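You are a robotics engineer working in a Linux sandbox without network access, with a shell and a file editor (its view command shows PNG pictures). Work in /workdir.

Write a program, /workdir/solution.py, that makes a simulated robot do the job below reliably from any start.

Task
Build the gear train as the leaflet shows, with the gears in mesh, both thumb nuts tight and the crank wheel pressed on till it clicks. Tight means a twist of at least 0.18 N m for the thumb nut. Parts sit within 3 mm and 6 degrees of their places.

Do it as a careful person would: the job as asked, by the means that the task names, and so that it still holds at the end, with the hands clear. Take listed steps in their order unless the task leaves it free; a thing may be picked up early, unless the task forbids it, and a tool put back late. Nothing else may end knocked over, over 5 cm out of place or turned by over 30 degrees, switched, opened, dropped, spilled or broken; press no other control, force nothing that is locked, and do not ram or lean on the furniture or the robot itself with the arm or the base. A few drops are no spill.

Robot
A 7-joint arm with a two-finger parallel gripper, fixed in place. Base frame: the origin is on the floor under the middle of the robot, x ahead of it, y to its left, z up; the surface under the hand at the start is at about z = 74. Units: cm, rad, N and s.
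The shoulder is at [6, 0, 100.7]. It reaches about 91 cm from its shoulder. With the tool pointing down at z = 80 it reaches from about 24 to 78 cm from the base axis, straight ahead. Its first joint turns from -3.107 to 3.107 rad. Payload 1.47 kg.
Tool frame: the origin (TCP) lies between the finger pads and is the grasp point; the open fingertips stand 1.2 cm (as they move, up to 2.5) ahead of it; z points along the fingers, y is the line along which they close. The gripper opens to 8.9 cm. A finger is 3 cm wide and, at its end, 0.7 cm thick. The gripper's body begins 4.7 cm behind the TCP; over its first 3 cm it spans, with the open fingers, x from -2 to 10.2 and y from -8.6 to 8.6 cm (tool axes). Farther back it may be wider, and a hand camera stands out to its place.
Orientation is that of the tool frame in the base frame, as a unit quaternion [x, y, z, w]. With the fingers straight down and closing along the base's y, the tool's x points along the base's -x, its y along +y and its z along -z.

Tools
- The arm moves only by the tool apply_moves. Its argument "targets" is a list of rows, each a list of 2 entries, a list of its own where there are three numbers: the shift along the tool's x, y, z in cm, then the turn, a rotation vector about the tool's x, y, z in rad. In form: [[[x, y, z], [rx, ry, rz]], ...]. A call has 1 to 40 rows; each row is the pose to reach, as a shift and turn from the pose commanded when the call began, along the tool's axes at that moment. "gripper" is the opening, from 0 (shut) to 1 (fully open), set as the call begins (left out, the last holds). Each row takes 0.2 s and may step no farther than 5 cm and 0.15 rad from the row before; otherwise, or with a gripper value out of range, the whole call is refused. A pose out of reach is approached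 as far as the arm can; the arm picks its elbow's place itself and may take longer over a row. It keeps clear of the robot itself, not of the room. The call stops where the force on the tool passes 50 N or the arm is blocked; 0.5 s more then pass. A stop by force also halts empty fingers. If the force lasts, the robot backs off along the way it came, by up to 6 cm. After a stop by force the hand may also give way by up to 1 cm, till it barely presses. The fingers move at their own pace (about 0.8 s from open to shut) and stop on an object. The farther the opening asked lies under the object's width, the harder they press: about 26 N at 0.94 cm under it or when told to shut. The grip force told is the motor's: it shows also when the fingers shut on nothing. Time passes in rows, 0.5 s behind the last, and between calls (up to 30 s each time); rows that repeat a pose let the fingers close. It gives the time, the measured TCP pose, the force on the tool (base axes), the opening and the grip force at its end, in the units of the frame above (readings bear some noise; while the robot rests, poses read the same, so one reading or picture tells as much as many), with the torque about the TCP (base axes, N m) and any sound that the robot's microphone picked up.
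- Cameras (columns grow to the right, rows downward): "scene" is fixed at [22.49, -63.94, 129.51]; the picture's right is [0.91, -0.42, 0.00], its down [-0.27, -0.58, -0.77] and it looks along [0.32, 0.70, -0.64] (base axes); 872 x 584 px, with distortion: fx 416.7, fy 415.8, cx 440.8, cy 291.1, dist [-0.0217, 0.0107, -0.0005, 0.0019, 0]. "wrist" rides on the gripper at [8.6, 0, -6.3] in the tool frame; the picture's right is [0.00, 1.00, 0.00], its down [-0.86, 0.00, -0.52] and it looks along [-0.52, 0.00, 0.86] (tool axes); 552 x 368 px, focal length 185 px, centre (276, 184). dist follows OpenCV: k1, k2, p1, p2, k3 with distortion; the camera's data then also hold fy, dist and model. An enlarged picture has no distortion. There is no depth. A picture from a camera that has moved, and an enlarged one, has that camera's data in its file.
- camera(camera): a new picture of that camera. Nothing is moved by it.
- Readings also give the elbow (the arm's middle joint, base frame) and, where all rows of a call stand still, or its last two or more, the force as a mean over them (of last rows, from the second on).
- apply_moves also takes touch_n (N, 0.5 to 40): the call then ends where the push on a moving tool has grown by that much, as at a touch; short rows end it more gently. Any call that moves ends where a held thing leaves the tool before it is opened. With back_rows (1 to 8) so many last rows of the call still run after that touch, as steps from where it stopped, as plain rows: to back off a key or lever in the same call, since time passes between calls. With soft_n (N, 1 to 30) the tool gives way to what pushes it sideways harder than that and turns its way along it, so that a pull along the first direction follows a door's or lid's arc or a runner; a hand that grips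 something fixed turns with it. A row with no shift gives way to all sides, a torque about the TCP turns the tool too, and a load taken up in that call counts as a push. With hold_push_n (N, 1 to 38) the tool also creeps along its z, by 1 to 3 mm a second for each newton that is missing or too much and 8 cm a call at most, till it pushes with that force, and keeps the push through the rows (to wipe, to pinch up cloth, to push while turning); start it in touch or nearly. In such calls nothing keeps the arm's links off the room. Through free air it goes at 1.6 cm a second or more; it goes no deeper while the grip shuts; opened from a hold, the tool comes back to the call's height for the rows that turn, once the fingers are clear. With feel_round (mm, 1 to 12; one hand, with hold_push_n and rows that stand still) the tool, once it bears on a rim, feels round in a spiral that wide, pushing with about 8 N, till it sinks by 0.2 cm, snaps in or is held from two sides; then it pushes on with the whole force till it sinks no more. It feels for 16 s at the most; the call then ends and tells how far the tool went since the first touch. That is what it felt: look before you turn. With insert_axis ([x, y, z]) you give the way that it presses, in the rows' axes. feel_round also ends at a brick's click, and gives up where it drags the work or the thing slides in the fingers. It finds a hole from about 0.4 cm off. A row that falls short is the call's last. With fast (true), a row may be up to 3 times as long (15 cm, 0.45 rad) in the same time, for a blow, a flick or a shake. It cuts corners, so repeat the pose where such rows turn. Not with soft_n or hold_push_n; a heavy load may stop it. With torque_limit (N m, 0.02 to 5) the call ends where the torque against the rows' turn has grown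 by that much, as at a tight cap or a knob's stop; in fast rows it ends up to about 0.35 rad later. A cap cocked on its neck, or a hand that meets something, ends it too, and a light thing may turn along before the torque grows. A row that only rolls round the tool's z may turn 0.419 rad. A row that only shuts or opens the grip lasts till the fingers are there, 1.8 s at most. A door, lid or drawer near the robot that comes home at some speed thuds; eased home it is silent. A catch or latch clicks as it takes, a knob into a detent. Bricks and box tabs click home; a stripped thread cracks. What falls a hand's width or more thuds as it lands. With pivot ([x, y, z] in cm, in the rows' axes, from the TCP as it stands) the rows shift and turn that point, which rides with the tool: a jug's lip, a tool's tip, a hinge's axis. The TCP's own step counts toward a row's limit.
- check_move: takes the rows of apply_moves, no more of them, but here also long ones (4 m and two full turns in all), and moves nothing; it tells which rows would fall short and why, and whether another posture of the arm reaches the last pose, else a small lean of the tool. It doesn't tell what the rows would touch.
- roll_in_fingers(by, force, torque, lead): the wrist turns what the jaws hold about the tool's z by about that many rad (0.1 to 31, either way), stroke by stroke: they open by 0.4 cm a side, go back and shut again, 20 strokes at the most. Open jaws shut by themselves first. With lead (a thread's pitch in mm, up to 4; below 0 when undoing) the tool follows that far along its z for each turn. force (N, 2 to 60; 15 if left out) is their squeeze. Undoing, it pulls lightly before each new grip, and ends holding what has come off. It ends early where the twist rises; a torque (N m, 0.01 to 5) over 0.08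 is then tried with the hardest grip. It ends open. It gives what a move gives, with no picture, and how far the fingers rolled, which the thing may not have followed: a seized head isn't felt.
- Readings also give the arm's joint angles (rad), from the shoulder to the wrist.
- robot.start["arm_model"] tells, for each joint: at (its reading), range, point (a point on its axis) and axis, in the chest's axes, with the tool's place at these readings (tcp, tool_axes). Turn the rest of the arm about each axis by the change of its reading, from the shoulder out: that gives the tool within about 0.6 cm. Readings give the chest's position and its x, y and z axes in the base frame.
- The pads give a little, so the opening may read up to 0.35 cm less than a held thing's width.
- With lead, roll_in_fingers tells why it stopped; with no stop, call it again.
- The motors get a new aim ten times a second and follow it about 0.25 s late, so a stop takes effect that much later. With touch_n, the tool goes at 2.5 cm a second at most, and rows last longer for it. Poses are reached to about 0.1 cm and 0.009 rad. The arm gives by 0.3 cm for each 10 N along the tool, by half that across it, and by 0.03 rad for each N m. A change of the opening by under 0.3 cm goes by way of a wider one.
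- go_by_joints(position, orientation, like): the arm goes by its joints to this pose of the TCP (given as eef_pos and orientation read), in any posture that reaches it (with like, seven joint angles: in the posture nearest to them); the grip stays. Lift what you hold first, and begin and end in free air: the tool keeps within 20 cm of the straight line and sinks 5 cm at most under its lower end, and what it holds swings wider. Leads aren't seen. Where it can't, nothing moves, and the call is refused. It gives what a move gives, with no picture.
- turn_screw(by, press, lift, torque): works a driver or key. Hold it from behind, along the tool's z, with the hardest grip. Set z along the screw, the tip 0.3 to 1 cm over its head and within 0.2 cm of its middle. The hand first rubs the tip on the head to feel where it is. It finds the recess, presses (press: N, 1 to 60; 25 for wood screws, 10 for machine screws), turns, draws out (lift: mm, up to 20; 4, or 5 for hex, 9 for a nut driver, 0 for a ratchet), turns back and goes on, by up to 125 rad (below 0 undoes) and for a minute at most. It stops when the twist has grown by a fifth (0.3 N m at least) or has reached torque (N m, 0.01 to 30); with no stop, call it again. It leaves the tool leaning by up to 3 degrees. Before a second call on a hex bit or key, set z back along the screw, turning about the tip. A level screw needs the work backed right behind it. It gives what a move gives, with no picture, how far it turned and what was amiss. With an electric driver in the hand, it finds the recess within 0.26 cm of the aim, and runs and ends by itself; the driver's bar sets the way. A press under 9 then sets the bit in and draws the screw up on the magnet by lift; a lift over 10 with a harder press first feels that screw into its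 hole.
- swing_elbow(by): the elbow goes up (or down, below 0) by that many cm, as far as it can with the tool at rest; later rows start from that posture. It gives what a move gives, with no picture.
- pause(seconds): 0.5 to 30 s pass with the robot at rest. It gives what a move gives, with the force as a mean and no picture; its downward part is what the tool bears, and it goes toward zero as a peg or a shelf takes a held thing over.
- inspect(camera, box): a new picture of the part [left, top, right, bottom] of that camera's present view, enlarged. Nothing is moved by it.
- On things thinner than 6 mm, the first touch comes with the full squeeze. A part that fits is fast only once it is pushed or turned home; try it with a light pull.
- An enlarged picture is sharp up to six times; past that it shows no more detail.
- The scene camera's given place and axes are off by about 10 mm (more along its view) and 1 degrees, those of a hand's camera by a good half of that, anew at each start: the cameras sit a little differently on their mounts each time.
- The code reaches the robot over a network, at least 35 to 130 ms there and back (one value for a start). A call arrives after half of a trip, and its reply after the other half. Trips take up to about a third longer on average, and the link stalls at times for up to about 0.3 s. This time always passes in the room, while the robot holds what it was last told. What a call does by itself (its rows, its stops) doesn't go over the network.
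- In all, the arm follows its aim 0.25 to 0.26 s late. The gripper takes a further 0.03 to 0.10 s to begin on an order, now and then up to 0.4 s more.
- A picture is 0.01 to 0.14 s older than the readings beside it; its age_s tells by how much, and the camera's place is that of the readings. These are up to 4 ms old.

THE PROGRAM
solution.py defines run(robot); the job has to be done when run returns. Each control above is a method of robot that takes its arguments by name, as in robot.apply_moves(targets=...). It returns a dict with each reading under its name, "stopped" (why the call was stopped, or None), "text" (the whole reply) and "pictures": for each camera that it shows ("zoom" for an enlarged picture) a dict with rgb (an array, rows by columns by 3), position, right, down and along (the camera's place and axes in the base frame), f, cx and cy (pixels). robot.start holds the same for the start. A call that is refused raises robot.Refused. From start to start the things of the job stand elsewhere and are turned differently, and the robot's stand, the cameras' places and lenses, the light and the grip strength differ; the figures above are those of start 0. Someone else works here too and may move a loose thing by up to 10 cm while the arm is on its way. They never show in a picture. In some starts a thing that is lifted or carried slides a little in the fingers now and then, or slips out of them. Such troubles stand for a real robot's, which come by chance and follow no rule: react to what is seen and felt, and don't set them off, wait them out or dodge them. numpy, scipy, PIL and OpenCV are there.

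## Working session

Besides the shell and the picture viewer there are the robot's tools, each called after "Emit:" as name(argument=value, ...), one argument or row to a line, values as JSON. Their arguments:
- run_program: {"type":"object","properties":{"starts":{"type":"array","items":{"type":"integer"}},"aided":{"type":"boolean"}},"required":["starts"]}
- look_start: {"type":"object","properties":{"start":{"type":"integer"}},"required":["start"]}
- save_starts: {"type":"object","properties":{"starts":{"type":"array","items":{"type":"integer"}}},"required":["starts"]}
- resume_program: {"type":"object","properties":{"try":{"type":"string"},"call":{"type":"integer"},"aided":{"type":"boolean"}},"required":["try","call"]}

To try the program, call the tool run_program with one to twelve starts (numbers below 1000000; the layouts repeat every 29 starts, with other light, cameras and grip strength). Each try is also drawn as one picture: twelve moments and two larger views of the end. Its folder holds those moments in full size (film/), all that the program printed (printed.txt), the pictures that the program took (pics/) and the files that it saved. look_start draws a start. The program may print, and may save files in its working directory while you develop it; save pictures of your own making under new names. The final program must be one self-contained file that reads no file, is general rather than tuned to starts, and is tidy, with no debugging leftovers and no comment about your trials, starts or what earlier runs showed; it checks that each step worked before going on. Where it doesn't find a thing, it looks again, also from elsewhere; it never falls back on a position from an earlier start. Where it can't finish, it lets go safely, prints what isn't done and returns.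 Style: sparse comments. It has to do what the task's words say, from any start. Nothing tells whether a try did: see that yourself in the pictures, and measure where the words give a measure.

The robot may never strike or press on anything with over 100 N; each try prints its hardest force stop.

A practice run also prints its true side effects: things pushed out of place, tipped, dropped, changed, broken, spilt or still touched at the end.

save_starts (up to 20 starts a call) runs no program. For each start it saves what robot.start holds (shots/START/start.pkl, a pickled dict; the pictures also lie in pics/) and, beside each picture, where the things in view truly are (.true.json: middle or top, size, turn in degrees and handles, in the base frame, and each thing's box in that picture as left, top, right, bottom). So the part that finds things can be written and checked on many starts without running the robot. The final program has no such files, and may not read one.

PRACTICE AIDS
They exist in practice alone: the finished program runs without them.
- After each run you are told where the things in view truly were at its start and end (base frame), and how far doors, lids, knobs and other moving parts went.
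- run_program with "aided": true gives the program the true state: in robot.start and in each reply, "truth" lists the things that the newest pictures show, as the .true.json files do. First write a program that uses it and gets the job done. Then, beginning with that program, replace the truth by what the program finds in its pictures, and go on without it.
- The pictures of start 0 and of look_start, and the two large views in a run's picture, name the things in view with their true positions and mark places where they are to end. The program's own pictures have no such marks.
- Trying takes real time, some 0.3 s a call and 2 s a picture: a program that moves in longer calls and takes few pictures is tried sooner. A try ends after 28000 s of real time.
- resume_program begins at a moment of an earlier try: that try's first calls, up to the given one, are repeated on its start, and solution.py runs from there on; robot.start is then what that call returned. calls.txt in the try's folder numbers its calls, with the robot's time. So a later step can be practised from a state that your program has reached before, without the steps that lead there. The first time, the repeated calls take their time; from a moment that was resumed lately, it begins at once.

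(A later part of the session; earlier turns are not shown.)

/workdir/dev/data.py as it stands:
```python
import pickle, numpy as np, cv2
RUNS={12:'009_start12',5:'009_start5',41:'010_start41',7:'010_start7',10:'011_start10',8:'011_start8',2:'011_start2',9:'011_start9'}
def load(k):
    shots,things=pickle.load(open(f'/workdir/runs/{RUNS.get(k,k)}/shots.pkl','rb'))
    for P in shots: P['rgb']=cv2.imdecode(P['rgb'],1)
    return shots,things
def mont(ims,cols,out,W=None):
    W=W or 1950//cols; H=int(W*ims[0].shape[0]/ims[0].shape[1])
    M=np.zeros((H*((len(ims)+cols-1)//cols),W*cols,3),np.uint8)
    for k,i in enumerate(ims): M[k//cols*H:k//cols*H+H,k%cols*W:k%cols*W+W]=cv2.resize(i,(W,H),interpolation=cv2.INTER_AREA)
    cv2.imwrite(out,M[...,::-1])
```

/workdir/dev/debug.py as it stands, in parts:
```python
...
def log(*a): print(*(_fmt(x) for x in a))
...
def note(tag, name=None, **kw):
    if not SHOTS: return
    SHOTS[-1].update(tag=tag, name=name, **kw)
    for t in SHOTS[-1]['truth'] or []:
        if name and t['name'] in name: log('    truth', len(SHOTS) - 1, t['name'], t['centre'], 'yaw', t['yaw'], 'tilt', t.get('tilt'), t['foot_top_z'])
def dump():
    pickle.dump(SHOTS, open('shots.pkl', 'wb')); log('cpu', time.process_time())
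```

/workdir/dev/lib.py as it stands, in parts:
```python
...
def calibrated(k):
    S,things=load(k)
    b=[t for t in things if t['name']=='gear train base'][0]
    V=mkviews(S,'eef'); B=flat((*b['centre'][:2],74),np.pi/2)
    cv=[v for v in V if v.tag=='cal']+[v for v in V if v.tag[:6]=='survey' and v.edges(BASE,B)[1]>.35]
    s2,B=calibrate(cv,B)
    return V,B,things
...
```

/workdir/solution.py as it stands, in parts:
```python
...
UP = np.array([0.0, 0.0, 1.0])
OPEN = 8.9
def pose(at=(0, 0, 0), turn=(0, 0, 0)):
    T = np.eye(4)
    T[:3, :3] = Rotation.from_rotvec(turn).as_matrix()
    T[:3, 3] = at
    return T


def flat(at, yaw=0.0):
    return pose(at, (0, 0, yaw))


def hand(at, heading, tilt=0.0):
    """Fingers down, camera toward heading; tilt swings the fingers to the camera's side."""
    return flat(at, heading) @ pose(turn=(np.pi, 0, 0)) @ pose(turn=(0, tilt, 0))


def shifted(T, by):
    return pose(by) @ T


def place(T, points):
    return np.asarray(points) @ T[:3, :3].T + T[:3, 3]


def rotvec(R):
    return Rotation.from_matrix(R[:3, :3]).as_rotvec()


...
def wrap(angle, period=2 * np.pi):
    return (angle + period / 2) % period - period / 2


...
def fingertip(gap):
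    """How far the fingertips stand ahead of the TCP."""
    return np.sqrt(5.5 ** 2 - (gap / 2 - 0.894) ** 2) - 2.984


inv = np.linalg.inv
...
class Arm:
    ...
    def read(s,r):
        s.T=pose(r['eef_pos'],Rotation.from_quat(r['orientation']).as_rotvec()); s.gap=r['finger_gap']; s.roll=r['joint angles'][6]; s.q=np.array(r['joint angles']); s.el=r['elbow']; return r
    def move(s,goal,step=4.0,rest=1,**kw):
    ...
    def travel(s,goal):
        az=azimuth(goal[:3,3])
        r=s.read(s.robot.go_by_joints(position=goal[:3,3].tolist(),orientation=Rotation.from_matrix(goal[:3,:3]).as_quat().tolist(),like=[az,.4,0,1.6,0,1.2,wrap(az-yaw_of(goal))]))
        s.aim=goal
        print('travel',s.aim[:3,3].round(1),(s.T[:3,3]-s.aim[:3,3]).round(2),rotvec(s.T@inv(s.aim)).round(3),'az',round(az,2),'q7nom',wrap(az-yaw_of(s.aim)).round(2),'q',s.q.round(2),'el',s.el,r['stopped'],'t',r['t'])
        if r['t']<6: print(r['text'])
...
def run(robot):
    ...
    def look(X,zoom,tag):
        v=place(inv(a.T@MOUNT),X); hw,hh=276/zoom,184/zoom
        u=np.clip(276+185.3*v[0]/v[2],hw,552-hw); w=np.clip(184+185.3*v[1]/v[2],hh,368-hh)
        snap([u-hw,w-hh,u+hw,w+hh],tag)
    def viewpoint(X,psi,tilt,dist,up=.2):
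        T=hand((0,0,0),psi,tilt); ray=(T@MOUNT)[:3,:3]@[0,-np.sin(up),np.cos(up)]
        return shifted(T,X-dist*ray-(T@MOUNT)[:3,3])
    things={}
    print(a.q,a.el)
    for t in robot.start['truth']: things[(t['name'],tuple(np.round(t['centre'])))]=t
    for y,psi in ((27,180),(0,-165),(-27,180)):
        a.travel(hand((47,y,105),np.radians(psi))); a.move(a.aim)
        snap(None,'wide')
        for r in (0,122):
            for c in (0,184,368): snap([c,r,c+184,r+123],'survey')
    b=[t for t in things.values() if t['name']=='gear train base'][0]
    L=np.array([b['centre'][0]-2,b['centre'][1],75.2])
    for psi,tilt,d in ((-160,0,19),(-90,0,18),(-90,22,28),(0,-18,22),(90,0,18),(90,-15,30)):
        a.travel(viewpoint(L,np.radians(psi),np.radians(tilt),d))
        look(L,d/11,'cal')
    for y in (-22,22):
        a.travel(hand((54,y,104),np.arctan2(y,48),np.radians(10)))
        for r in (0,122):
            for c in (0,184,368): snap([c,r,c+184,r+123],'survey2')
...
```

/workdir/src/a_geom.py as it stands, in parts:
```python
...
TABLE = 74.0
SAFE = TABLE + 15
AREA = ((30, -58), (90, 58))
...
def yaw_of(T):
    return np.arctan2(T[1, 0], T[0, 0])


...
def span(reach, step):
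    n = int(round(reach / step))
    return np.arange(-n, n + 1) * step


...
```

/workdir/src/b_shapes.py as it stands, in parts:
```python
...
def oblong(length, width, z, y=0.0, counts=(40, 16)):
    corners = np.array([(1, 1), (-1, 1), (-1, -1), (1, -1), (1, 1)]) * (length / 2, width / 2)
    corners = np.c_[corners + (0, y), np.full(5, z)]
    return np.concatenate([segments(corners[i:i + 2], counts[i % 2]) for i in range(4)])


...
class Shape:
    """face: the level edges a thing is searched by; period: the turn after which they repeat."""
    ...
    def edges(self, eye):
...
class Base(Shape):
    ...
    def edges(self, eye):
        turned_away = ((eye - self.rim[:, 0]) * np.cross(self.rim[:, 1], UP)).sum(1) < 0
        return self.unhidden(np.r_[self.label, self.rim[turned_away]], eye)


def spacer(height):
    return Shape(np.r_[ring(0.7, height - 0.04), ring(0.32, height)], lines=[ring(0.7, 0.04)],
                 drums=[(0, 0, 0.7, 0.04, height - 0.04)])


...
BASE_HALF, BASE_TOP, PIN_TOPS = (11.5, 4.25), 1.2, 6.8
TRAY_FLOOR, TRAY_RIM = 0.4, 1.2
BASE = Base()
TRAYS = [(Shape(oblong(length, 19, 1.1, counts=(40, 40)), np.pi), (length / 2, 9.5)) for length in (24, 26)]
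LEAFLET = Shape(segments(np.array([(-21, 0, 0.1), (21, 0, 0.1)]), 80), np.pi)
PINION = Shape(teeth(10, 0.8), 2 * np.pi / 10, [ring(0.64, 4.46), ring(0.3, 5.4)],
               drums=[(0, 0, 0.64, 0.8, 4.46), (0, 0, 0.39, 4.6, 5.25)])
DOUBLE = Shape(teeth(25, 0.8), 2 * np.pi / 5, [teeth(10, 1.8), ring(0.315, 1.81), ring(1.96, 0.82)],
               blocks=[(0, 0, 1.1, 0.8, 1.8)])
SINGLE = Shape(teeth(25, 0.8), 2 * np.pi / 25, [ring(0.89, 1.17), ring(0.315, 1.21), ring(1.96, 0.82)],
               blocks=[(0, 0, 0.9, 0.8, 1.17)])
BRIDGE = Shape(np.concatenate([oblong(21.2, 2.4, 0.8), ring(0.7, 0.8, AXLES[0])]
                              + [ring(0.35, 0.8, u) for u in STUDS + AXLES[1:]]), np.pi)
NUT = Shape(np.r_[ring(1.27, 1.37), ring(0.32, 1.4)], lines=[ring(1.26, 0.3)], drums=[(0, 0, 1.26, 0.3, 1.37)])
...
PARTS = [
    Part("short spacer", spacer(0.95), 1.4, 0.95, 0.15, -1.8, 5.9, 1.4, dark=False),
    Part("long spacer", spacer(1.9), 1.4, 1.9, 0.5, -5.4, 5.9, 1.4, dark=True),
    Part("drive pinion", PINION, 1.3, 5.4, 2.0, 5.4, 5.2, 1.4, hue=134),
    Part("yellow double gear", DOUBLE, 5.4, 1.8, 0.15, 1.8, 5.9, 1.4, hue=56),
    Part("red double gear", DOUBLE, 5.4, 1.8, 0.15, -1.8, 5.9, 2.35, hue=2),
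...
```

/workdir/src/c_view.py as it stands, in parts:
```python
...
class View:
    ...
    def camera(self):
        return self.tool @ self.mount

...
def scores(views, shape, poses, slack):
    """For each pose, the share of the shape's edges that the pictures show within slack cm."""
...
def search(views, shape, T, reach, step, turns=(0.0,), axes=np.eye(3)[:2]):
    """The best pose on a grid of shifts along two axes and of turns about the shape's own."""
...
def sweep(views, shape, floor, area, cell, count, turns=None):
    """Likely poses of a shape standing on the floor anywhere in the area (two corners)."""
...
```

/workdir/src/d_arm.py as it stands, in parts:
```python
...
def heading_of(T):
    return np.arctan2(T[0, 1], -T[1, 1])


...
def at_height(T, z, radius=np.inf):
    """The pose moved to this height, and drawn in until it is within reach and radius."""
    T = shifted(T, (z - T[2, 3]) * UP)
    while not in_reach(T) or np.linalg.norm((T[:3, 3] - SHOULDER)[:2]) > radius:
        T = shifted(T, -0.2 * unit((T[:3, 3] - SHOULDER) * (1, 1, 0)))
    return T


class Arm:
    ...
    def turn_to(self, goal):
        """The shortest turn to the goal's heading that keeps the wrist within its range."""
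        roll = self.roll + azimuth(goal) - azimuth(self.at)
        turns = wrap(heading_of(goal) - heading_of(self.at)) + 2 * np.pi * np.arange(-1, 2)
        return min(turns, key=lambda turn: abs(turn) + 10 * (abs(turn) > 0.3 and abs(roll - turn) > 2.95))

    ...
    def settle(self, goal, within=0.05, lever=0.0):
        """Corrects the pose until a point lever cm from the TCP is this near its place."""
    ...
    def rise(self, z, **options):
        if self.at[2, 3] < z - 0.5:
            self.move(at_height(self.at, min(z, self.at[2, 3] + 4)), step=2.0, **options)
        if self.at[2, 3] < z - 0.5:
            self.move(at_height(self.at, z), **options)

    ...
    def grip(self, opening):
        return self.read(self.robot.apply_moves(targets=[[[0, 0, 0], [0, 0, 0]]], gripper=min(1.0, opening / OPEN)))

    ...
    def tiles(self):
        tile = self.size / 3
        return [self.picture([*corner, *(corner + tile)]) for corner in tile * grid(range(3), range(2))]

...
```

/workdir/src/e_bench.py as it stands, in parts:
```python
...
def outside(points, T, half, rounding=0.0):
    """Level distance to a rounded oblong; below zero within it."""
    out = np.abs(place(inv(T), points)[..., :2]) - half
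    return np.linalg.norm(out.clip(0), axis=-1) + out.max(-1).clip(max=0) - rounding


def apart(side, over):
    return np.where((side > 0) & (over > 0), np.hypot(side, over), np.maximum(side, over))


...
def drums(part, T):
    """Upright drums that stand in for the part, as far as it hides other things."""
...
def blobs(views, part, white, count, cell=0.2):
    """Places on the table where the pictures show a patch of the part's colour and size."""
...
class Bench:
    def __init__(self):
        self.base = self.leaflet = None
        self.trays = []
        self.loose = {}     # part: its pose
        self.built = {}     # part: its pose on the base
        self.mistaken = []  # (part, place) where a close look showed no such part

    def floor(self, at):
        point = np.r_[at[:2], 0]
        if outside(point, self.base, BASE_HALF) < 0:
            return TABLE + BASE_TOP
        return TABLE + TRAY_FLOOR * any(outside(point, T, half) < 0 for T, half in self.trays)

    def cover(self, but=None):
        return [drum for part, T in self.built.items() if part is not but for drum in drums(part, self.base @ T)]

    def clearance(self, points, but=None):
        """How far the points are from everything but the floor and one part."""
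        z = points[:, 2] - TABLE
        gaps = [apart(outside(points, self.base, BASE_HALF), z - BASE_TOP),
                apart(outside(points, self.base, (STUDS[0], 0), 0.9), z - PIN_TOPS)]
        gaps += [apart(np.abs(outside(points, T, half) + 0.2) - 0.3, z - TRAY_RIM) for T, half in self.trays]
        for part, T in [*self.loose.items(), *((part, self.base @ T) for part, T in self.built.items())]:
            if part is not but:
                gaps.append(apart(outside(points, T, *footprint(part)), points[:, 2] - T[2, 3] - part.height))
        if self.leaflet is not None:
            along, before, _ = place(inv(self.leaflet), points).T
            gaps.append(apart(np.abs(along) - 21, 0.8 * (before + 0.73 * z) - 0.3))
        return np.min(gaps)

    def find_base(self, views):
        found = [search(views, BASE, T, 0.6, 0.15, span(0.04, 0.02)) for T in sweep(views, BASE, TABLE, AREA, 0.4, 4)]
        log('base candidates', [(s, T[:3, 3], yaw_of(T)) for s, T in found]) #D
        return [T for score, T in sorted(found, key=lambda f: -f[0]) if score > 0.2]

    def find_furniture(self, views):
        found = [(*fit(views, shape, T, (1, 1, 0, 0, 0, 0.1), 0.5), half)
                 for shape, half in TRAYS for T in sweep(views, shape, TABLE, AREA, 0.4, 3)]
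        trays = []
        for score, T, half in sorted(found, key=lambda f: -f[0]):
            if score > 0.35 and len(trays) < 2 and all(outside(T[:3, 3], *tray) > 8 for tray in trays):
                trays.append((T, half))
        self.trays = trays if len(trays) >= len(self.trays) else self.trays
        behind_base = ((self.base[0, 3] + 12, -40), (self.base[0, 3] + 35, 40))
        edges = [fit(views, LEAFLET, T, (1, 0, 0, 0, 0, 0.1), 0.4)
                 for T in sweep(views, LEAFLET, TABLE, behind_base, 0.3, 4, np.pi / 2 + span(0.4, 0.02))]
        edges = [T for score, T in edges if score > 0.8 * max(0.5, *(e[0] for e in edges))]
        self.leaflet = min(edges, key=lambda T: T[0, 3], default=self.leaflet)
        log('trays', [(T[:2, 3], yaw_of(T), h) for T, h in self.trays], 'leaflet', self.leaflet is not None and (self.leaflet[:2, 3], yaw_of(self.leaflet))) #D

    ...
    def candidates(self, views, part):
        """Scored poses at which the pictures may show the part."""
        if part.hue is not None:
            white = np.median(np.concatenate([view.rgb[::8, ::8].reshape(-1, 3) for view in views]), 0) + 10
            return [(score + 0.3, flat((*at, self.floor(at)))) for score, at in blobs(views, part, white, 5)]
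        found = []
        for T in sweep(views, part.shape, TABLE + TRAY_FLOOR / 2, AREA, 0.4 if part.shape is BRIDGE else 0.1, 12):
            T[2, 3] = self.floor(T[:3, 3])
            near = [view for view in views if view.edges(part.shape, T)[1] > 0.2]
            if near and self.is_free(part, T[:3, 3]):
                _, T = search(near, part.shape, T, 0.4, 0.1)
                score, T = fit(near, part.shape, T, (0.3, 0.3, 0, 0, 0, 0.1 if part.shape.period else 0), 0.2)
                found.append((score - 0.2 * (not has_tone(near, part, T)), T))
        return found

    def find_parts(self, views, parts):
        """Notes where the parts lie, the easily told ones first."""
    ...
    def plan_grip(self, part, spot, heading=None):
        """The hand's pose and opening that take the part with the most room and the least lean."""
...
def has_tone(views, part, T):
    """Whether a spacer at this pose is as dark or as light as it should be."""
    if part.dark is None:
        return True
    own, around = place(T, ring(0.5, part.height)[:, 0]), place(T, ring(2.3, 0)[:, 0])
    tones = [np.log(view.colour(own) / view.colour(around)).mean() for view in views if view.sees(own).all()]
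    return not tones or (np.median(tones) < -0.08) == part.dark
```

View /workdir/pics/a.png

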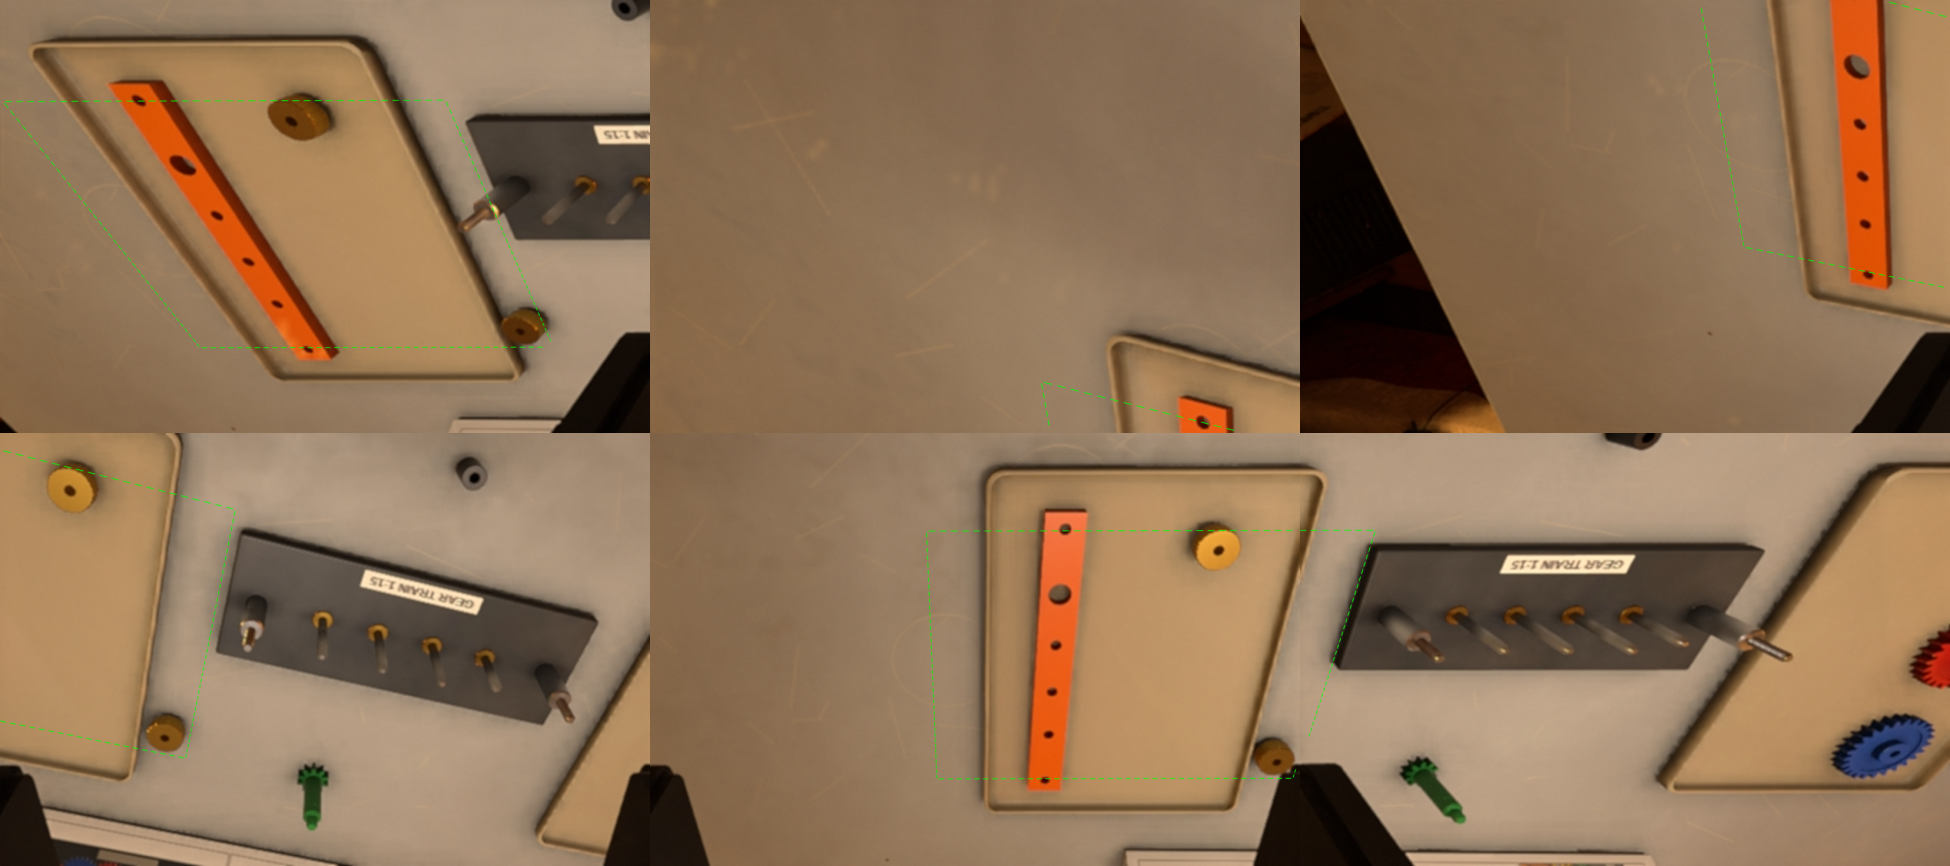

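```bash
cd /workdir/dev; cat > w2.py <<'E'
from lib import *
def tray(length,o=.03,i=.3,z=1.17):
    s=Shape(np.r_[oblong(length-2*o,19-2*o,z,counts=(40,40))*[[1],[-1]],oblong(length-2*i,19-2*i,z,counts=(40,40))],np.pi); s.fold=1; return s
R={}
for k in RUNS:
    V,B,things=calibrated(k); sv=[v for v in V if v.tag=='survey']
    print(k,[(t['name'],t['centre'],t['yaw']) for t in things if 'tray' in t['name']])
    for sh,h in TRAYS:
        s2=tray(2*h[0])
        c=[fit(sv,s2,search(sv,s2,T,.6,.1,span(.02,.01))[1],(1,1,0,0,0,.1),.2) for T in sweep(sv,sh,74,AREA,.4,4)]
        log('   ',h,[(s,T[:2,3],yaw_of(T)) for s,T in c])
        t=[t for t in things if ('fitt' if h[0]==13 else 'gear tray') in t['name']][0]
        T=min([T for s,T in c],key=lambda T:np.hypot(*(T[:2,3]-t['centre'][:2])))
        for z in (1.0,1.1,1.2):
          for d in np.arange(-.2,.7,.05):
            s=Shape(oblong(2*h[0]-2*d,19-2*d,z,counts=(40,40))); s.fold=1
            R.setdefault((z,round(d,2)),[]).append(scores(sv,s,[T],.05)[0])
for z in (1.0,1.1,1.2): print(z,[(float(d),round(float(np.mean(v)),2)) for (zz,d),v in R.items() if zz==z])
E
python w2.py
```

```text
12 [('gear tray', [61.0, 33.0, 74.6], -90.0), ('fittings tray', [62.5, -17.2, 74.6], -87.0)]
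    (12.000 9.500) ((0.433 [60.961 32.924] -0.001) (0.357 [ 62.573 -17.206] 0.054) (0.205 [66.012 14.244] 0.010) (0.138 [66.149  1.915] 0.011))
    (13.000 9.500) ((0.498 [ 62.415 -17.214] 0.054) (0.281 [61.345 32.924] -0.000) (0.232 [ 62.277 -14.643] 0.052) (0.078 [65.885 14.234] 0.018))
5 [('fittings tray', [63.0, -16.3, 74.6], -83.0), ('gear tray', [61.0, 33.0, 74.6], -90.0)]
    (12.000 9.500) ((0.487 [60.963 32.98 ] -0.001) (0.359 [ 63.105 -16.261] 0.116) (0.125 [ 62.76  -13.202] 0.111) (0.119 [62.554  8.32 ] 1.570))
    (13.000 9.500) ((0.563 [ 62.94  -16.279] 0.116) (0.314 [61.369 32.979] -0.002) (0.335 [60.011 32.981] -0.002) (0.285 [ 62.585 -13.216] 0.114))
41 [('gear tray', [61.0, 33.0, 74.6], -90.0), ('fittings tray', [62.5, -17.2, 74.6], -87.0)]
    (12.000 9.500) ((0.452 [60.966 32.955] -0.001) (0.380 [ 62.486 -17.186] 0.054) (0.171 [66.001 14.259] 0.012) (0.125 [66.093  3.27 ] 0.001))
    (13.000 9.500) ((0.526 [ 62.393 -17.191] 0.054) (0.339 [60.053 32.957] -0.002) (0.244 [ 62.24  -14.181] 0.049) (0.022 [66.319 13.816] 0.096))
7 [('gear tray', [61.0, 23.0, 74.6], -90.0), ('fittings tray', [62.0, -27.0, 74.6], -90.0)]
    (12.000 9.500) ((0.506 [60.924 22.999] 0.000) (0.380 [ 62.076 -26.989] -3.141) (0.234 [60.924 20.106] -0.000) (0.237 [ 64.578 -29.452] 1.571))
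    (13.000 9.500) ((0.515 [ 61.938 -26.988] 0.001) (0.314 [61.313 23.   ] 0.000) (0.190 [67.039 -7.669] 3.139) (0.119 [62.472 -3.299] 1.570))
10 [('gear tray', [61.0, 33.0, 74.6], -90.0), ('fittings tray', [62.0, -17.0, 74.6], -90.0)]
    (12.000 9.500) ((0.558 [60.935 32.985] 0.000) (0.360 [ 62.087 -16.994] 0.000) (0.134 [ 62.099 -13.853] -0.005) (0.120 [65.855 14.285] 0.024))
    (13.000 9.500) ((0.552 [ 61.98  -16.995] 0.001) (0.333 [61.363 32.986] 0.000) (0.311 [ 61.978 -13.858] -0.001) (0.170 [66.869 14.341] 0.024))
8 [('gear tray', [61.0, 23.0, 74.6], -90.0), ('fittings tray', [61.6, -27.1, 74.6], -96.0)]
    (12.000 9.500) ((0.479 [60.987 22.938] -0.001) (0.358 [ 61.694 -27.123] 3.029) (0.130 [ 62.034 -24.192] 3.022) (0.040 [70.727 -6.295] 1.458))
    (13.000 9.500) ((0.506 [ 61.571 -27.109] 3.030) (0.309 [61.392 22.938] -0.001) (0.329 [60.03  22.939] -0.001) (0.255 [ 61.904 -24.172] 3.028))
2 [('fittings tray', [54.6, -32.3, 74.6], -89.0), ('gear tray', [61.0, 18.0, 74.6], -90.0)]
    (12.000 9.500) ((0.554 [60.945 17.956] -0.001) (0.445 [ 54.87  -32.303] 0.021) (0.097 [66.099 -4.832] -0.007) (0.104 [65.864 -0.778] 0.029))
    (13.000 9.500) ((0.616 [ 54.619 -32.308] 0.021) (0.350 [61.35  17.956] -0.000) (0.311 [ 54.557 -29.283] 0.019) (0.234 [65.999 -0.726] 0.002))
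9 [('gear tray', [66.0, 23.0, 74.6], -90.0), ('fittings tray', [67.0, -27.0, 74.6], -90.0)]
    (12.000 9.500) ((0.455 [65.979 22.923] -0.002) (0.346 [ 67.032 -27.06 ] -0.001) (0.149 [ 67.058 -24.051] -0.007) (0.143 [71.159 -6.96 ] 0.008))
    (13.000 9.500) ((0.502 [ 66.924 -27.059] -0.001) (0.302 [65.048 22.924] -0.001) (0.260 [ 66.93  -24.057] -0.003) (0.106 [67.35  -0.791] 1.571))
1.0 [(-0.2, 0.15), (-0.15, 0.11), (-0.1, 0.07), (-0.05, 0.01), (-0.0, -0.05), (0.05, -0.05), (0.1, 0.03), (0.15, 0.15), (0.2, 0.24), (0.25, 0.29), (0.3, 0.28), (0.35, 0.2), (0.4, 0.04), (0.45, -0.16), (0.5, -0.31), (0.55, -0.38), (0.6, -0.4), (0.65, -0.42)]
1.1 [(-0.2, 0.12), (-0.15, 0.03), (-0.1, -0.08), (-0.05, -0.21), (-0.0, -0.29), (0.05, -0.24), (0.1, -0.04), (0.15, 0.22), (0.2, 0.43), (0.25, 0.56), (0.3, 0.52), (0.35, 0.35), (0.4, 0.11), (0.45, -0.12), (0.5, -0.24), (0.55, -0.28), (0.6, -0.28), (0.65, -0.32)]
1.2 [(-0.2, 0.08), (-0.15, -0.03), (-0.1, -0.19), (-0.05, -0.34), (-0.0, -0.42), (0.05, -0.34), (0.1, -0.12), (0.15, 0.16), (0.2, 0.43), (0.25, 0.62), (0.3, 0.65), (0.35, 0.47), (0.4, 0.21), (0.45, -0.01), (0.5, -0.14), (0.55, -0.18), (0.6, -0.2), (0.65, -0.22)]
```

```bash
cd /workdir; python - <<'E'
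p='/workdir/src/b_shapes.py'; s=open(p).read()
s=s.replace('''def spacer(height):''','''class Tray(Shape):
    """The top of a tray's rim: a light line between darker sides."""

    fold = 1

    def __init__(self, length, width):
        self.half = np.array([length, width]) / 2
        outer, inner = (oblong(length - d, width - d, TRAY_RIM, counts=(40, 40)) for d in (0, 0.55))
        self.outline = Shape(inner, np.pi)
        super().__init__(np.r_[outer * [[1], [-1]], inner], np.pi)


def spacer(height):''')
s=s.replace("TRAYS = [(Shape(oblong(length, 19, 1.1, counts=(40, 40)), np.pi), (length / 2, 9.5)) for length in (24, 26)]","TRAYS = Tray(24, 19), Tray(26, 19)")
open(p,'w').write(s)
p='/workdir/src/e_bench.py'; s=open(p).read()
a=s.index("        found = [(*fit(views, shape, T, (1, 1, 0, 0, 0, 0.1), 0.5), half)"); b=s.index("        edges = [fit(views, LEAFLET")
s=s[:a]+'''        for tray in TRAYS:
            starts = [search(views, tray, T, 0.6, 0.1, span(0.02, 0.01))[1]
                      for T in sweep(views, tray.outline, TABLE, AREA, 0.4, 3)]
            found = [fit(views, tray, T, (1, 1, 0, 0, 0, 0.1), 0.2) for T in starts]
            score, T = max(found, key=lambda f: f[0], default=(0, None))
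            if score > 0.25:
                self.trays[tray] = T
        behind_base = self.base[:2, 3] + np.array([(14, -26), (32, 26)])
'''+s[b:]
s=s.replace("        self.trays = []\n","        self.trays = {}     # tray: its pose\n")
s=s.replace("any(outside(point, T, half) < 0 for T, half in self.trays)","any(outside(point, T, tray.half) < 0 for tray, T in self.trays.items())")
s=s.replace("        gaps += [apart(np.abs(outside(points, T, half) + 0.2) - 0.3, z - TRAY_RIM) for T, half in self.trays]\n","        for tray, T in self.trays.items():\n            gaps.append(apart(np.abs(outside(points, T, tray.half - 0.8, 0.8) + 0.15) - 0.15, z - TRAY_RIM))\n")
s=s.replace("[(T[:2, 3], yaw_of(T), h) for T, h in self.trays]","[(T[:2, 3], yaw_of(T)) for T in self.trays.values()]")
s=s.replace('''            return [(score + 0.3, flat((*at, self.floor(at)))) for score, at in blobs(views, part, white, 5)]
''','''            found = [(score + 0.3, flat((*at, self.floor(at)))) for score, at in blobs(views, part, white, 5)]
            if part.shape is PINION:
                found = [(score, search(views, PINION, T, 1.8, 0.15, np.arange(0, 0.6, 0.1))[1]) for score, T in found]
            return found
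''')
open(p,'w').write(s)
E
cat > src/f_job.py <<'E'


# The job.

class Setback(Exception):
    """A step went wrong, and the part has to be looked for and taken anew."""


class Job:
    def __init__(self, robot):
        self.robot, self.arm, self.bench = robot, Arm(robot), Bench()
        self.held = None    # pose of the part in the tool's frame

    def survey(self, again=False):
        stations = ([hand((52, y, TABLE + 30), np.arctan2(y, 46), 0.17) for y in (-24, 24)] if again else
                    [hand((50, y, TABLE + 33), heading) for y, heading in ((27, np.pi), (0, -2.85), (-27, np.pi))])
        views = []
        for station in sorted(stations, key=lambda T: T[1, 3] * -np.sign(self.arm.at[1, 3])):
            self.arm.travel(station, gripper=1.0)
            views += self.arm.tiles()
        return views

    def calibrate(self, views):
        """Finds the base, and from several looks at it the camera's true place on the hand."""
        arm, given = self.arm, self.arm.mount.copy()
        for base in self.bench.find_base(views)[:2]:
            looks = [view for view in views if view.edges(BASE, base)[1] > 0.35]
            label = place(base, (0, 2, BASE_TOP))
            for heading, tilt, distance in ((-160, 0, 19), (-90, 0, 18), (-90, 22, 28), (0, -18, 22),
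                                            (90, 0, 18), (90, -15, 30)):
                arm.travel(arm.viewpoint(label, np.radians(heading), np.radians(tilt), distance))
                looks.append(arm.look(label, 11))
            score, self.bench.base = calibrate(looks, base)
            log('calibrated', score, self.bench.base[:3, 3], yaw_of(self.bench.base), arm.mount[:3, 3]) #D
            note('cal', 'gear train base') #D
            if score > 0.55:
                return True
            arm.mount[:] = given
        return False

    def get_bearings(self):
        for again in (False, True, False):
            views = self.survey(again)
            if self.calibrate(views):
                self.bench.find_furniture(views)
                self.bench.find_parts(views, PARTS)
                return
        raise Setback("the base was not found")

    def look_around(self, part):
        """Finds everything anew, from a second side too if this part doesn't show."""
        bench, views = self.bench, []
        for again in (False, True):
            views += self.survey(again)
            self.refind_base(views)
            bench.find_furniture(views)
            bench.find_parts(views, [other for other in PARTS if other not in bench.built])
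            if part in bench.loose:
                return
        bench.mistaken.clear()
        raise Setback("it was not found")

    def refind_base(self, views):
        found = [fit(views, BASE, T, (1, 1, 0, 0, 0, 0.1), 0.5) for T in [self.bench.base] + self.bench.find_base(views)]
        self.bench.base = max(found, key=lambda f: f[0])[1]

    def measure_base(self, part):
        """Looks where the base stands now; says whether it was found."""
        arm, bench = self.arm, self.bench
        view = arm.look(place(bench.base, (part.along / 2, 1, BASE_TOP)), 11,
                        bench.cover() + drums(part, arm.at @ self.held))
        _, T = search([view], BASE, bench.base, 0.6, 0.15, span(0.03, 0.015))
        score, T = fit([view], BASE, T, (0.5, 0.5, 0, 0, 0, 0.05), 0.25)
        log('base', score, T[:3, 3], yaw_of(T), 'moved', T[:2, 3] - bench.base[:2, 3]) #D
        note('base', 'gear train base', pose=T, score=score) #D
        if score > 0.45:
            bench.base = T
        return score > 0.45

    def measure_loose(self, part):
        """The part's pose from close by, or None if it isn't where it was thought to be."""
        shape, spot = part.shape, self.bench.loose[part]
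        view = self.arm.look(spot[:3, 3] + part.height / 2 * UP, max(shape.radius, part.height / 2) + 1.5)
        turns = (np.r_[span(0.04, 0.02), np.pi + span(0.04, 0.02)] if shape is BRIDGE else
                 np.arange(0, shape.period + 1e-6, 0.12 / shape.radius))
        _, T = search([view], shape, spot, 0.96, 0.12, turns)
        score, T = fit([view], shape, T, (0.3, 0.3, 0, 0, 0, 0.1 if shape.period else 0), 0.15)
        log('loose', part.name, score, T[:3, 3], yaw_of(T), 'moved', T[:2, 3] - spot[:2, 3]) #D
        note('loose', part.name, pose=T, score=score) #D
        return T if score > 0.35 and has_tone([view], part, T) else None

    def measure_held(self, part):
        """Looks how the part sits between the fingers, which can only have slid along the pads."""
        arm, shape = self.arm, part.shape
        self.check_grip(part)
        was = arm.at @ self.held
        view = arm.look(was[:3, 3] + part.height / 2 * UP, min(7.5, max(shape.radius, part.height / 2) + 0.8))
        across = arm.at[:3, 1]
        axes = np.array([np.cross(across, was[:3, 2]), across, was[:3, 2]]).T
        spin = 0.1 if 0 < shape.period < np.pi else 0
        spins = span(shape.period / 2 if shape is PINION else 1.3 * spin, 0.1 / shape.radius)
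        turns = [pitch * was[:3, :3].T @ across + turn * UP for pitch in span(0.2, 0.1) for turn in spins]
        _, T = search([view], shape, was, 0.9, 0.1, turns, axes.T[[0, 2]])
        score, free = fit([view], shape, T, (0.3, 0.05, 0.3, 0, 0.1, spin or 0.02 * (shape is BRIDGE)), 0.15, axes)
        lift, pitch = (free[:3, 3] - was[:3, 3]) @ was[:3, 2], rotvec(free @ inv(was)) @ across
        ray = free[:3, 3] + min(part.height, 1.2) * UP - view.camera[:3, 3]
        T = shifted(was @ flat((0, 0, 0), rotvec(inv(was) @ free)[2]), free[:3, 3] - was[:3, 3] - ray * lift / (ray @ was[:3, 2]))
        firm, T = fit([view], shape, T, (0.3, 0.05, 0, 0, 0, spin or 0.02 * (shape is BRIDGE)), 0.15, axes)
        log('held', part.name, 'free', score, 'lift', lift, 'pitch', pitch, (inv(arm.at) @ free)[:3, 3], 'firm', firm, (inv(arm.at) @ T)[:3, 3], 'was', self.held[:3, 3], 'world', T[:3, 3], yaw_of(T)) #D
        if score > firm + 0.08 or abs(lift) > 0.3:
            log('SLID') #D
            T = free
        note('held', part.name, pose=T, free=free, was=was, score=score) #D
        if max(score, firm) > 0.3:
            self.held = inv(arm.at) @ T
        return max(score, firm) > 0.3

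    def check_grip(self, part):
        if abs(self.arm.gap - part.width) > 0.4:
            log('GRIP LOST', self.arm.gap) #D
            raise Setback("it slipped from the fingers")

    def carry(self, part, goal, **options):
        """Moves the held part to this pose."""
        reply = self.arm.move(goal @ inv(self.held), **options)
        self.check_grip(part)
        return reply

    def pick(self, part):
        arm, bench = self.arm, self.bench
        if part not in bench.loose:
            self.look_around(part)
        tool, opening = bench.plan_grip(part, bench.loose[part])
        if tool is None:
            bench.mistaken.append((part, bench.loose.pop(part)[:2, 3]))
            raise Setback("it lies out of reach")
        arm.travel(at_height(tool, TABLE + 11), gripper=opening / OPEN)
        spot = self.measure_loose(part)
        if spot is None:
            bench.mistaken.append((part, bench.loose.pop(part)[:2, 3]))
            raise Setback("it was not where it had been seen")
        bench.loose[part] = spot
        tool, opening = bench.plan_grip(part, spot, heading_of(arm.at))
        arm.move(at_height(tool, TABLE + 11), gripper=opening / OPEN)
        self.take(part, spot, tool)
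        del bench.loose[part]

    def take(self, part, spot, tool):
        arm = self.arm
        arm.settle(at_height(tool, tool[2, 3] + 2 + 2.5 * (part.shape is PINION)), 0.1)
        if arm.move(tool, step=0.3, touch_n=5)["stopped"] and arm.at[2, 3] > tool[2, 3] + 0.35:
            raise Setback("the fingers met something")
        arm.settle(tool, 0.15)
        arm.grip(0)
        self.check_grip(part)
        self.held = inv(arm.at) @ spot
        self.held[1, 3] = 0

    def seat_of(self, part):
        """Where the held part has to come to rest, turned so that the hand lies along the pins."""
        arm, bench = self.arm, self.bench
        spot = place(bench.base, (part.along, 0, part.seat))
        if part.shape is BRIDGE:
            return flat(spot, yaw_of(bench.base))
        tools = [hand(spot, yaw_of(bench.base) + turn) for turn in (0, np.pi)]
        heading = heading_of(min(tools, key=lambda tool: abs(arm.turn_to(tool))))
        yaw = yaw_of(arm.at @ self.held) + heading - heading_of(arm.at)
        if part.shape in (DOUBLE, SINGLE):
            driver = bench.base @ bench.built[PARTS[PARTS.index(part) - 1]]
            toward = yaw_of(bench.base) + np.pi
            meshed = toward + np.pi + np.pi / 25 - 0.4 * wrap(yaw_of(driver) - toward, 2 * np.pi / 10)
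            yaw += wrap(meshed - yaw, 2 * np.pi / 25)
        return flat(spot, yaw)

    def foot(self):
        return (self.arm.at @ self.held)[2, 3] - TABLE

    def bring(self, part):
        """Carries the part over the base, and measures both there."""
        arm = self.arm
        arm.rise(arm.at[2, 3] + PIN_TOPS + 1.4 - self.foot())
        self.check_grip(part)
        seat = self.seat_of(part)
        tool = seat @ inv(self.held)
        ahead = -np.array([np.cos(heading_of(tool)), np.sin(heading_of(tool)), 0])
        station = place(self.bench.base, (0, 0, PIN_TOPS + 1.4)) + 2 * ahead
        self.carry(part, flat(station, yaw_of(seat)))
        if not self.measure_base(part):
            raise Setback("the base has moved")

    def lower(self, part, push=8):
        """Straight down until the part meets something; says whether a click was heard."""
        goal = shifted(self.arm.at, (part.seat - 0.35 - self.foot()) * UP)
        reply = self.arm.move(goal, step=0.15, touch_n=push)
        log('lowered', part.name, 'foot', self.foot(), 'seat', part.seat, 'entry', part.entry) #D
        self.check_grip(part)
        return "heard" in reply["text"]

    def put_on(self, part):
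        arm = self.arm
        for attempt in range(5):
            above = (part.entry + 0.5 - part.seat) * UP
            seat = self.seat_of(part)
            self.carry(part, shifted(seat, (max(self.foot(), PIN_TOPS + 0.6) - part.seat) * UP))
            self.measure_held(part)
            seat = self.seat_of(part)
            arm.settle(shifted(seat, above) @ inv(self.held), 0.05 + 0.02 * (part.shape is BRIDGE), 9.6 * (part.shape is BRIDGE))
            self.lower(part)
            for turn in (0.06, 0.06, 0.06, -0.24) * (part.shape in (DOUBLE, SINGLE)):
                if part.seat + 0.3 < self.foot() < part.entry - 1:
                    raised = shifted(seat, (self.foot() + 0.25 - part.seat) * UP)
                    seat, raised = (T @ flat((0, 0, 0), turn) for T in (seat, raised))
                    self.carry(part, raised)
                    self.lower(part)
            if self.foot() < part.seat + 0.3:
                return
            arm.move(shifted(arm.at, (PIN_TOPS + 0.6 - self.foot()) * UP), step=0.5)
            self.bring(part)
        raise Setback("it would not go onto its pin")

    def tighten(self, part):
        arm = self.arm
        nut = (arm.at @ self.held)[:3, 3]
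        arm.grip(part.width + 1.2)
        arm.settle(hand(nut + (part.grip + fingertip(part.width)) * UP, heading_of(arm.at)), 0.06)
        for _ in range(5):
            reply = arm.read(self.robot.roll_in_fingers(by=31, lead=1.0, torque=0.25))
            log('rolled', arm.at[:3, 3], reply, repr(reply['stopped'])) #D
            if reply["stopped"]:
                break

    def let_go(self, part):
        self.arm.grip(part.width + 0.8)
        self.held = None
        self.arm.rise(max(TABLE + 12, self.arm.at[2, 3] + 4))

    def check_seat(self, part, T):
        """Looks whether the part is home on its pin."""
        arm, bench, shape = self.arm, self.bench, part.shape
        view = arm.look(T[:3, 3] + part.height / 2 * UP, max(shape.radius, part.height / 2) + 1.2)
        spin = 0.05 if shape.period else 0
        _, found = search([view], shape, T, 0.3, 0.1, span(2 * spin, 0.03))
        score, found = fit([view], shape, found, (0.2, 0.2, 0, 0, 0, spin), 0.12)
        log('seated', part.name, score, (inv(bench.base) @ found)[:3, 3], yaw_of(found), found[:2, 3] - T[:2, 3]) #D
        note('seated', part.name, pose=found, score=score) #D
        bench.built[part] = inv(bench.base) @ found

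    def mount(self, part):
        self.pick(part)
        self.bring(part)
        self.put_on(part)
        T = self.arm.at @ self.held
        T = flat((*T[:2, 3], TABLE + part.seat - 0.6 * (part.shape is NUT)), yaw_of(T))
        if part.shape is NUT:
            self.tighten(part)
        self.let_go(part)
        self.check_seat(part, T)

    def build(self):
        self.get_bearings()
        for part in PARTS:
            for attempt in range(4):
                try:
                    log('=====', part.name, attempt) #D
                    self.mount(part)
                    break
                except Setback as setback:
                    log('SETBACK', setback) #D
                    if self.held is not None and self.arm.gap > 0.5: return #D
                    self.held = None
                    self.arm.rise(SAFE, gripper=0.8)
            else:
                return


def run(robot):
    job = Job(robot)
    try:
        job.build()
        job.arm.rise(SAFE + 5)
    finally: #D
        dump() #D
E
cat > build.sh <<'E'
#!/bin/bash
cd /workdir
if [ "$1" = final ]; then cat src/*.py | grep -v '#D$' > solution.py; else cat src/*.py dev/debug.py $1 > solution.py; fi
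python -m py_compile solution.py && wc solution.py
E
chmod +x build.sh; ./build.sh
```

```text
 1059  6324 49979 solution.py
```

Emit:
run_program(
  starts=[0],
  aided=true,
)

```text
start 0: the program ran to its end; ended at 765 s after 320 calls; force stops 0; side effects: none; picture: runs/012_start0/film.png
truly, at the start (base frame, cm): short spacer middle [72.8, -3.2, 74.5], turned 105.0 degrees; long spacer middle [72.9, 1.4, 74.9], turned 43.0 degrees; drive pinion middle [65.5, 18.0, 77.1], turned -94.0 degrees; yellow double gear middle [53.1, 27.2, 75.3], turned -88.0 degrees; red double gear middle [43.7, 21.0, 74.9], turned -55.0 degrees; blue output gear middle [68.9, 27.2, 75.0], turned -85.0 degrees; bridge plate middle [62.0, -31.1, 74.8], turned 3.0 degrees; thumb nut middle [42.6, -14.5, 74.7], turned -46.0 degrees; thumb nut middle [41.9, -8.7, 74.7], turned -64.0 degrees; crank wheel middle [67.5, -21.8, 75.9], turned -155.0 degrees; gear tray middle [61.0, 23.0, 74.6], turned -90.0 degrees; gear train base middle [58.0, -2.0, 77.3], turned -90.0 degrees
truly, at the end (base frame, cm): drive pinion middle [58.0, 3.4, 78.1], turned -41.0 degrees; yellow double gear middle [58.0, -0.2, 76.3], turned 178.0 degrees; red double gear middle [58.0, -3.8, 77.2], turned -155.0 degrees; blue output gear middle [58.0, -7.4, 77.9], turned -180.0 degrees; bridge plate middle [58.0, -1.9, 79.0], turned -90.0 degrees; thumb nut middle [58.0, 7.6, 80.1], turned 26.0 degrees; thumb nut middle [58.0, -11.6, 80.1], turned 1.0 degrees; crank wheel middle [58.0, 3.4, 81.5], turned -65.0 degrees; gear train base middle [58.0, -2.0, 77.3], turned -90.0 degrees; gear tray middle [61.0, 23.0, 74.6], turned -90.0 degrees; gear train leaflet middle [88.7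, -4.2, 87.3], turned -91.0 degrees; fittings tray middle [61.7, -26.1, 74.6], turned -87.0 degrees
 739.4 
  move [ 67.44  -21.745  76.959] {} err [ 0.11   0.115 -0.079] [0.008 0.    0.005] F [0.6, 0.0, -0.3] gap 5.82 t 740.5 
  move [ 67.44  -21.745  76.959] {} err [-0.02  -0.045  0.001] [-0.     0.004 -0.003] F [0.3, -0.5, 0.2] gap 5.82 t 741.5 
  move [ 67.4  -21.78  80.98] {} err [-0.09 -0.14  0.08] [-0. -0.  0.] F [-0.2, 0.3, -1.2] gap 4.37 t 744.5 
  move [ 67.31 -21.92  84.78] {} err [ 0.18 -0.01 -0.01] [-0. -0.  0.] F [0.6, 0.1, 0.5] gap 4.37 t 745.7 
  move [57.995 -0.021 84.78 ] {} err [-0.125 -0.129 -0.04 ] [-0.003  0.005  0.003] F [-0.8, 0.0, -0.2] gap 4.37 t 749.0 
base 0.875 [58.011 -1.989 74.   ] 1.570 moved [-0.    -0.008]
    truth 63 gear train base (58.000 -2.000 77.300) yaw -90.000 tilt 0 (74.000 80.600)
  move [58.007  3.371 84.74 ] {} err [0.033 0.009 0.06 ] [ 0.003 -0.    -0.   ] F [0.2, -0.3, 0.0] gap 4.37 t 750.5 
held crank wheel free 0.828 lift 0.015 pitch -0.008 [-0.016 -0.007  2.565] firm 0.825 [-0.018 -0.007  2.58 ] was [-0.03  0.    2.58] world [58.058  3.416 82.22 ] 1.563
    truth 64 crank wheel (58.100 3.400 83.700) yaw -66.000 tilt 0 (82.200 85.200)
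  move [58.     3.382 83.88 ] {} err [-0.03  -0.102  0.07 ] [ 0.003 -0.    -0.   ] F [-0.5, -1.3, 0.2] gap 4.37 t 751.8 
  move [58.     3.382 83.88 ] {} err [0.07  0.098 0.06 ] [ 0.003 -0.    -0.   ] F [-0.1, 0.6, -0.7] gap 4.37 t 752.9 
  move [58.     3.382 83.88 ] {} err [ 0.07   0.068 -0.14 ] [-0.005  0.003 -0.002] F [0.2, -0.1, 0.3] gap 4.37 t 753.9 
  move [58.     3.382 83.88 ] {} err [-0.07   0.038 -0.02 ] [ 0.003 -0.    -0.002] F [0.2, 0.4, -0.3] gap 4.37 t 755.0 
  move [58.     3.382 83.88 ] {} err [-0.07   0.028 -0.03 ] [ 0.003 -0.    -0.002] F [0.5, -0.2, 1.0] gap 4.37 t 756.0 
  move [58.     3.382 83.88 ] {} err [-0.03   0.028 -0.03 ] [-0.01  -0.007  0.008] F [1.4, -0.1, 0.5] gap 4.37 t 757.1 
  move [57.97  3.41 82.23] {'touch_n': 8} err [0.02 0.   0.33] [ 0.001  0.004 -0.   ] F [-1.9, 0.1, 5.6] gap 4.37 t 760.1 heard: snap
lowered crank wheel foot 5.980 seat 6.000 entry 6.800
  move [57.96  3.41 86.56] {} err [ 0.02 -0.07 -0.14] [-0. -0.  0.] F [-0.5, -0.2, -0.2] gap 5.17 t 762.8 
seated crank wheel 0.868 [ 5.386 -0.001  6.   ] 1.572 [ 0.003 -0.021]
    truth 65 crank wheel (58.000 3.400 81.500) yaw -65.000 tilt 0 (80.000 83.000)
  move [57.98  3.34 90.42] {} err [-0.06  0.03 -0.06] [-0. -0.  0.] F [0.0, -0.1, -0.4] gap 5.17 t 764.4 
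  move [57.92  3.37 94.  ] {} err [ 0.16 -0.17  0.03] [ 0.    -0.003  0.   ] F [0.3, 0.0, 0.3] gap 5.17 t 765.4 
cpu 44.052
```

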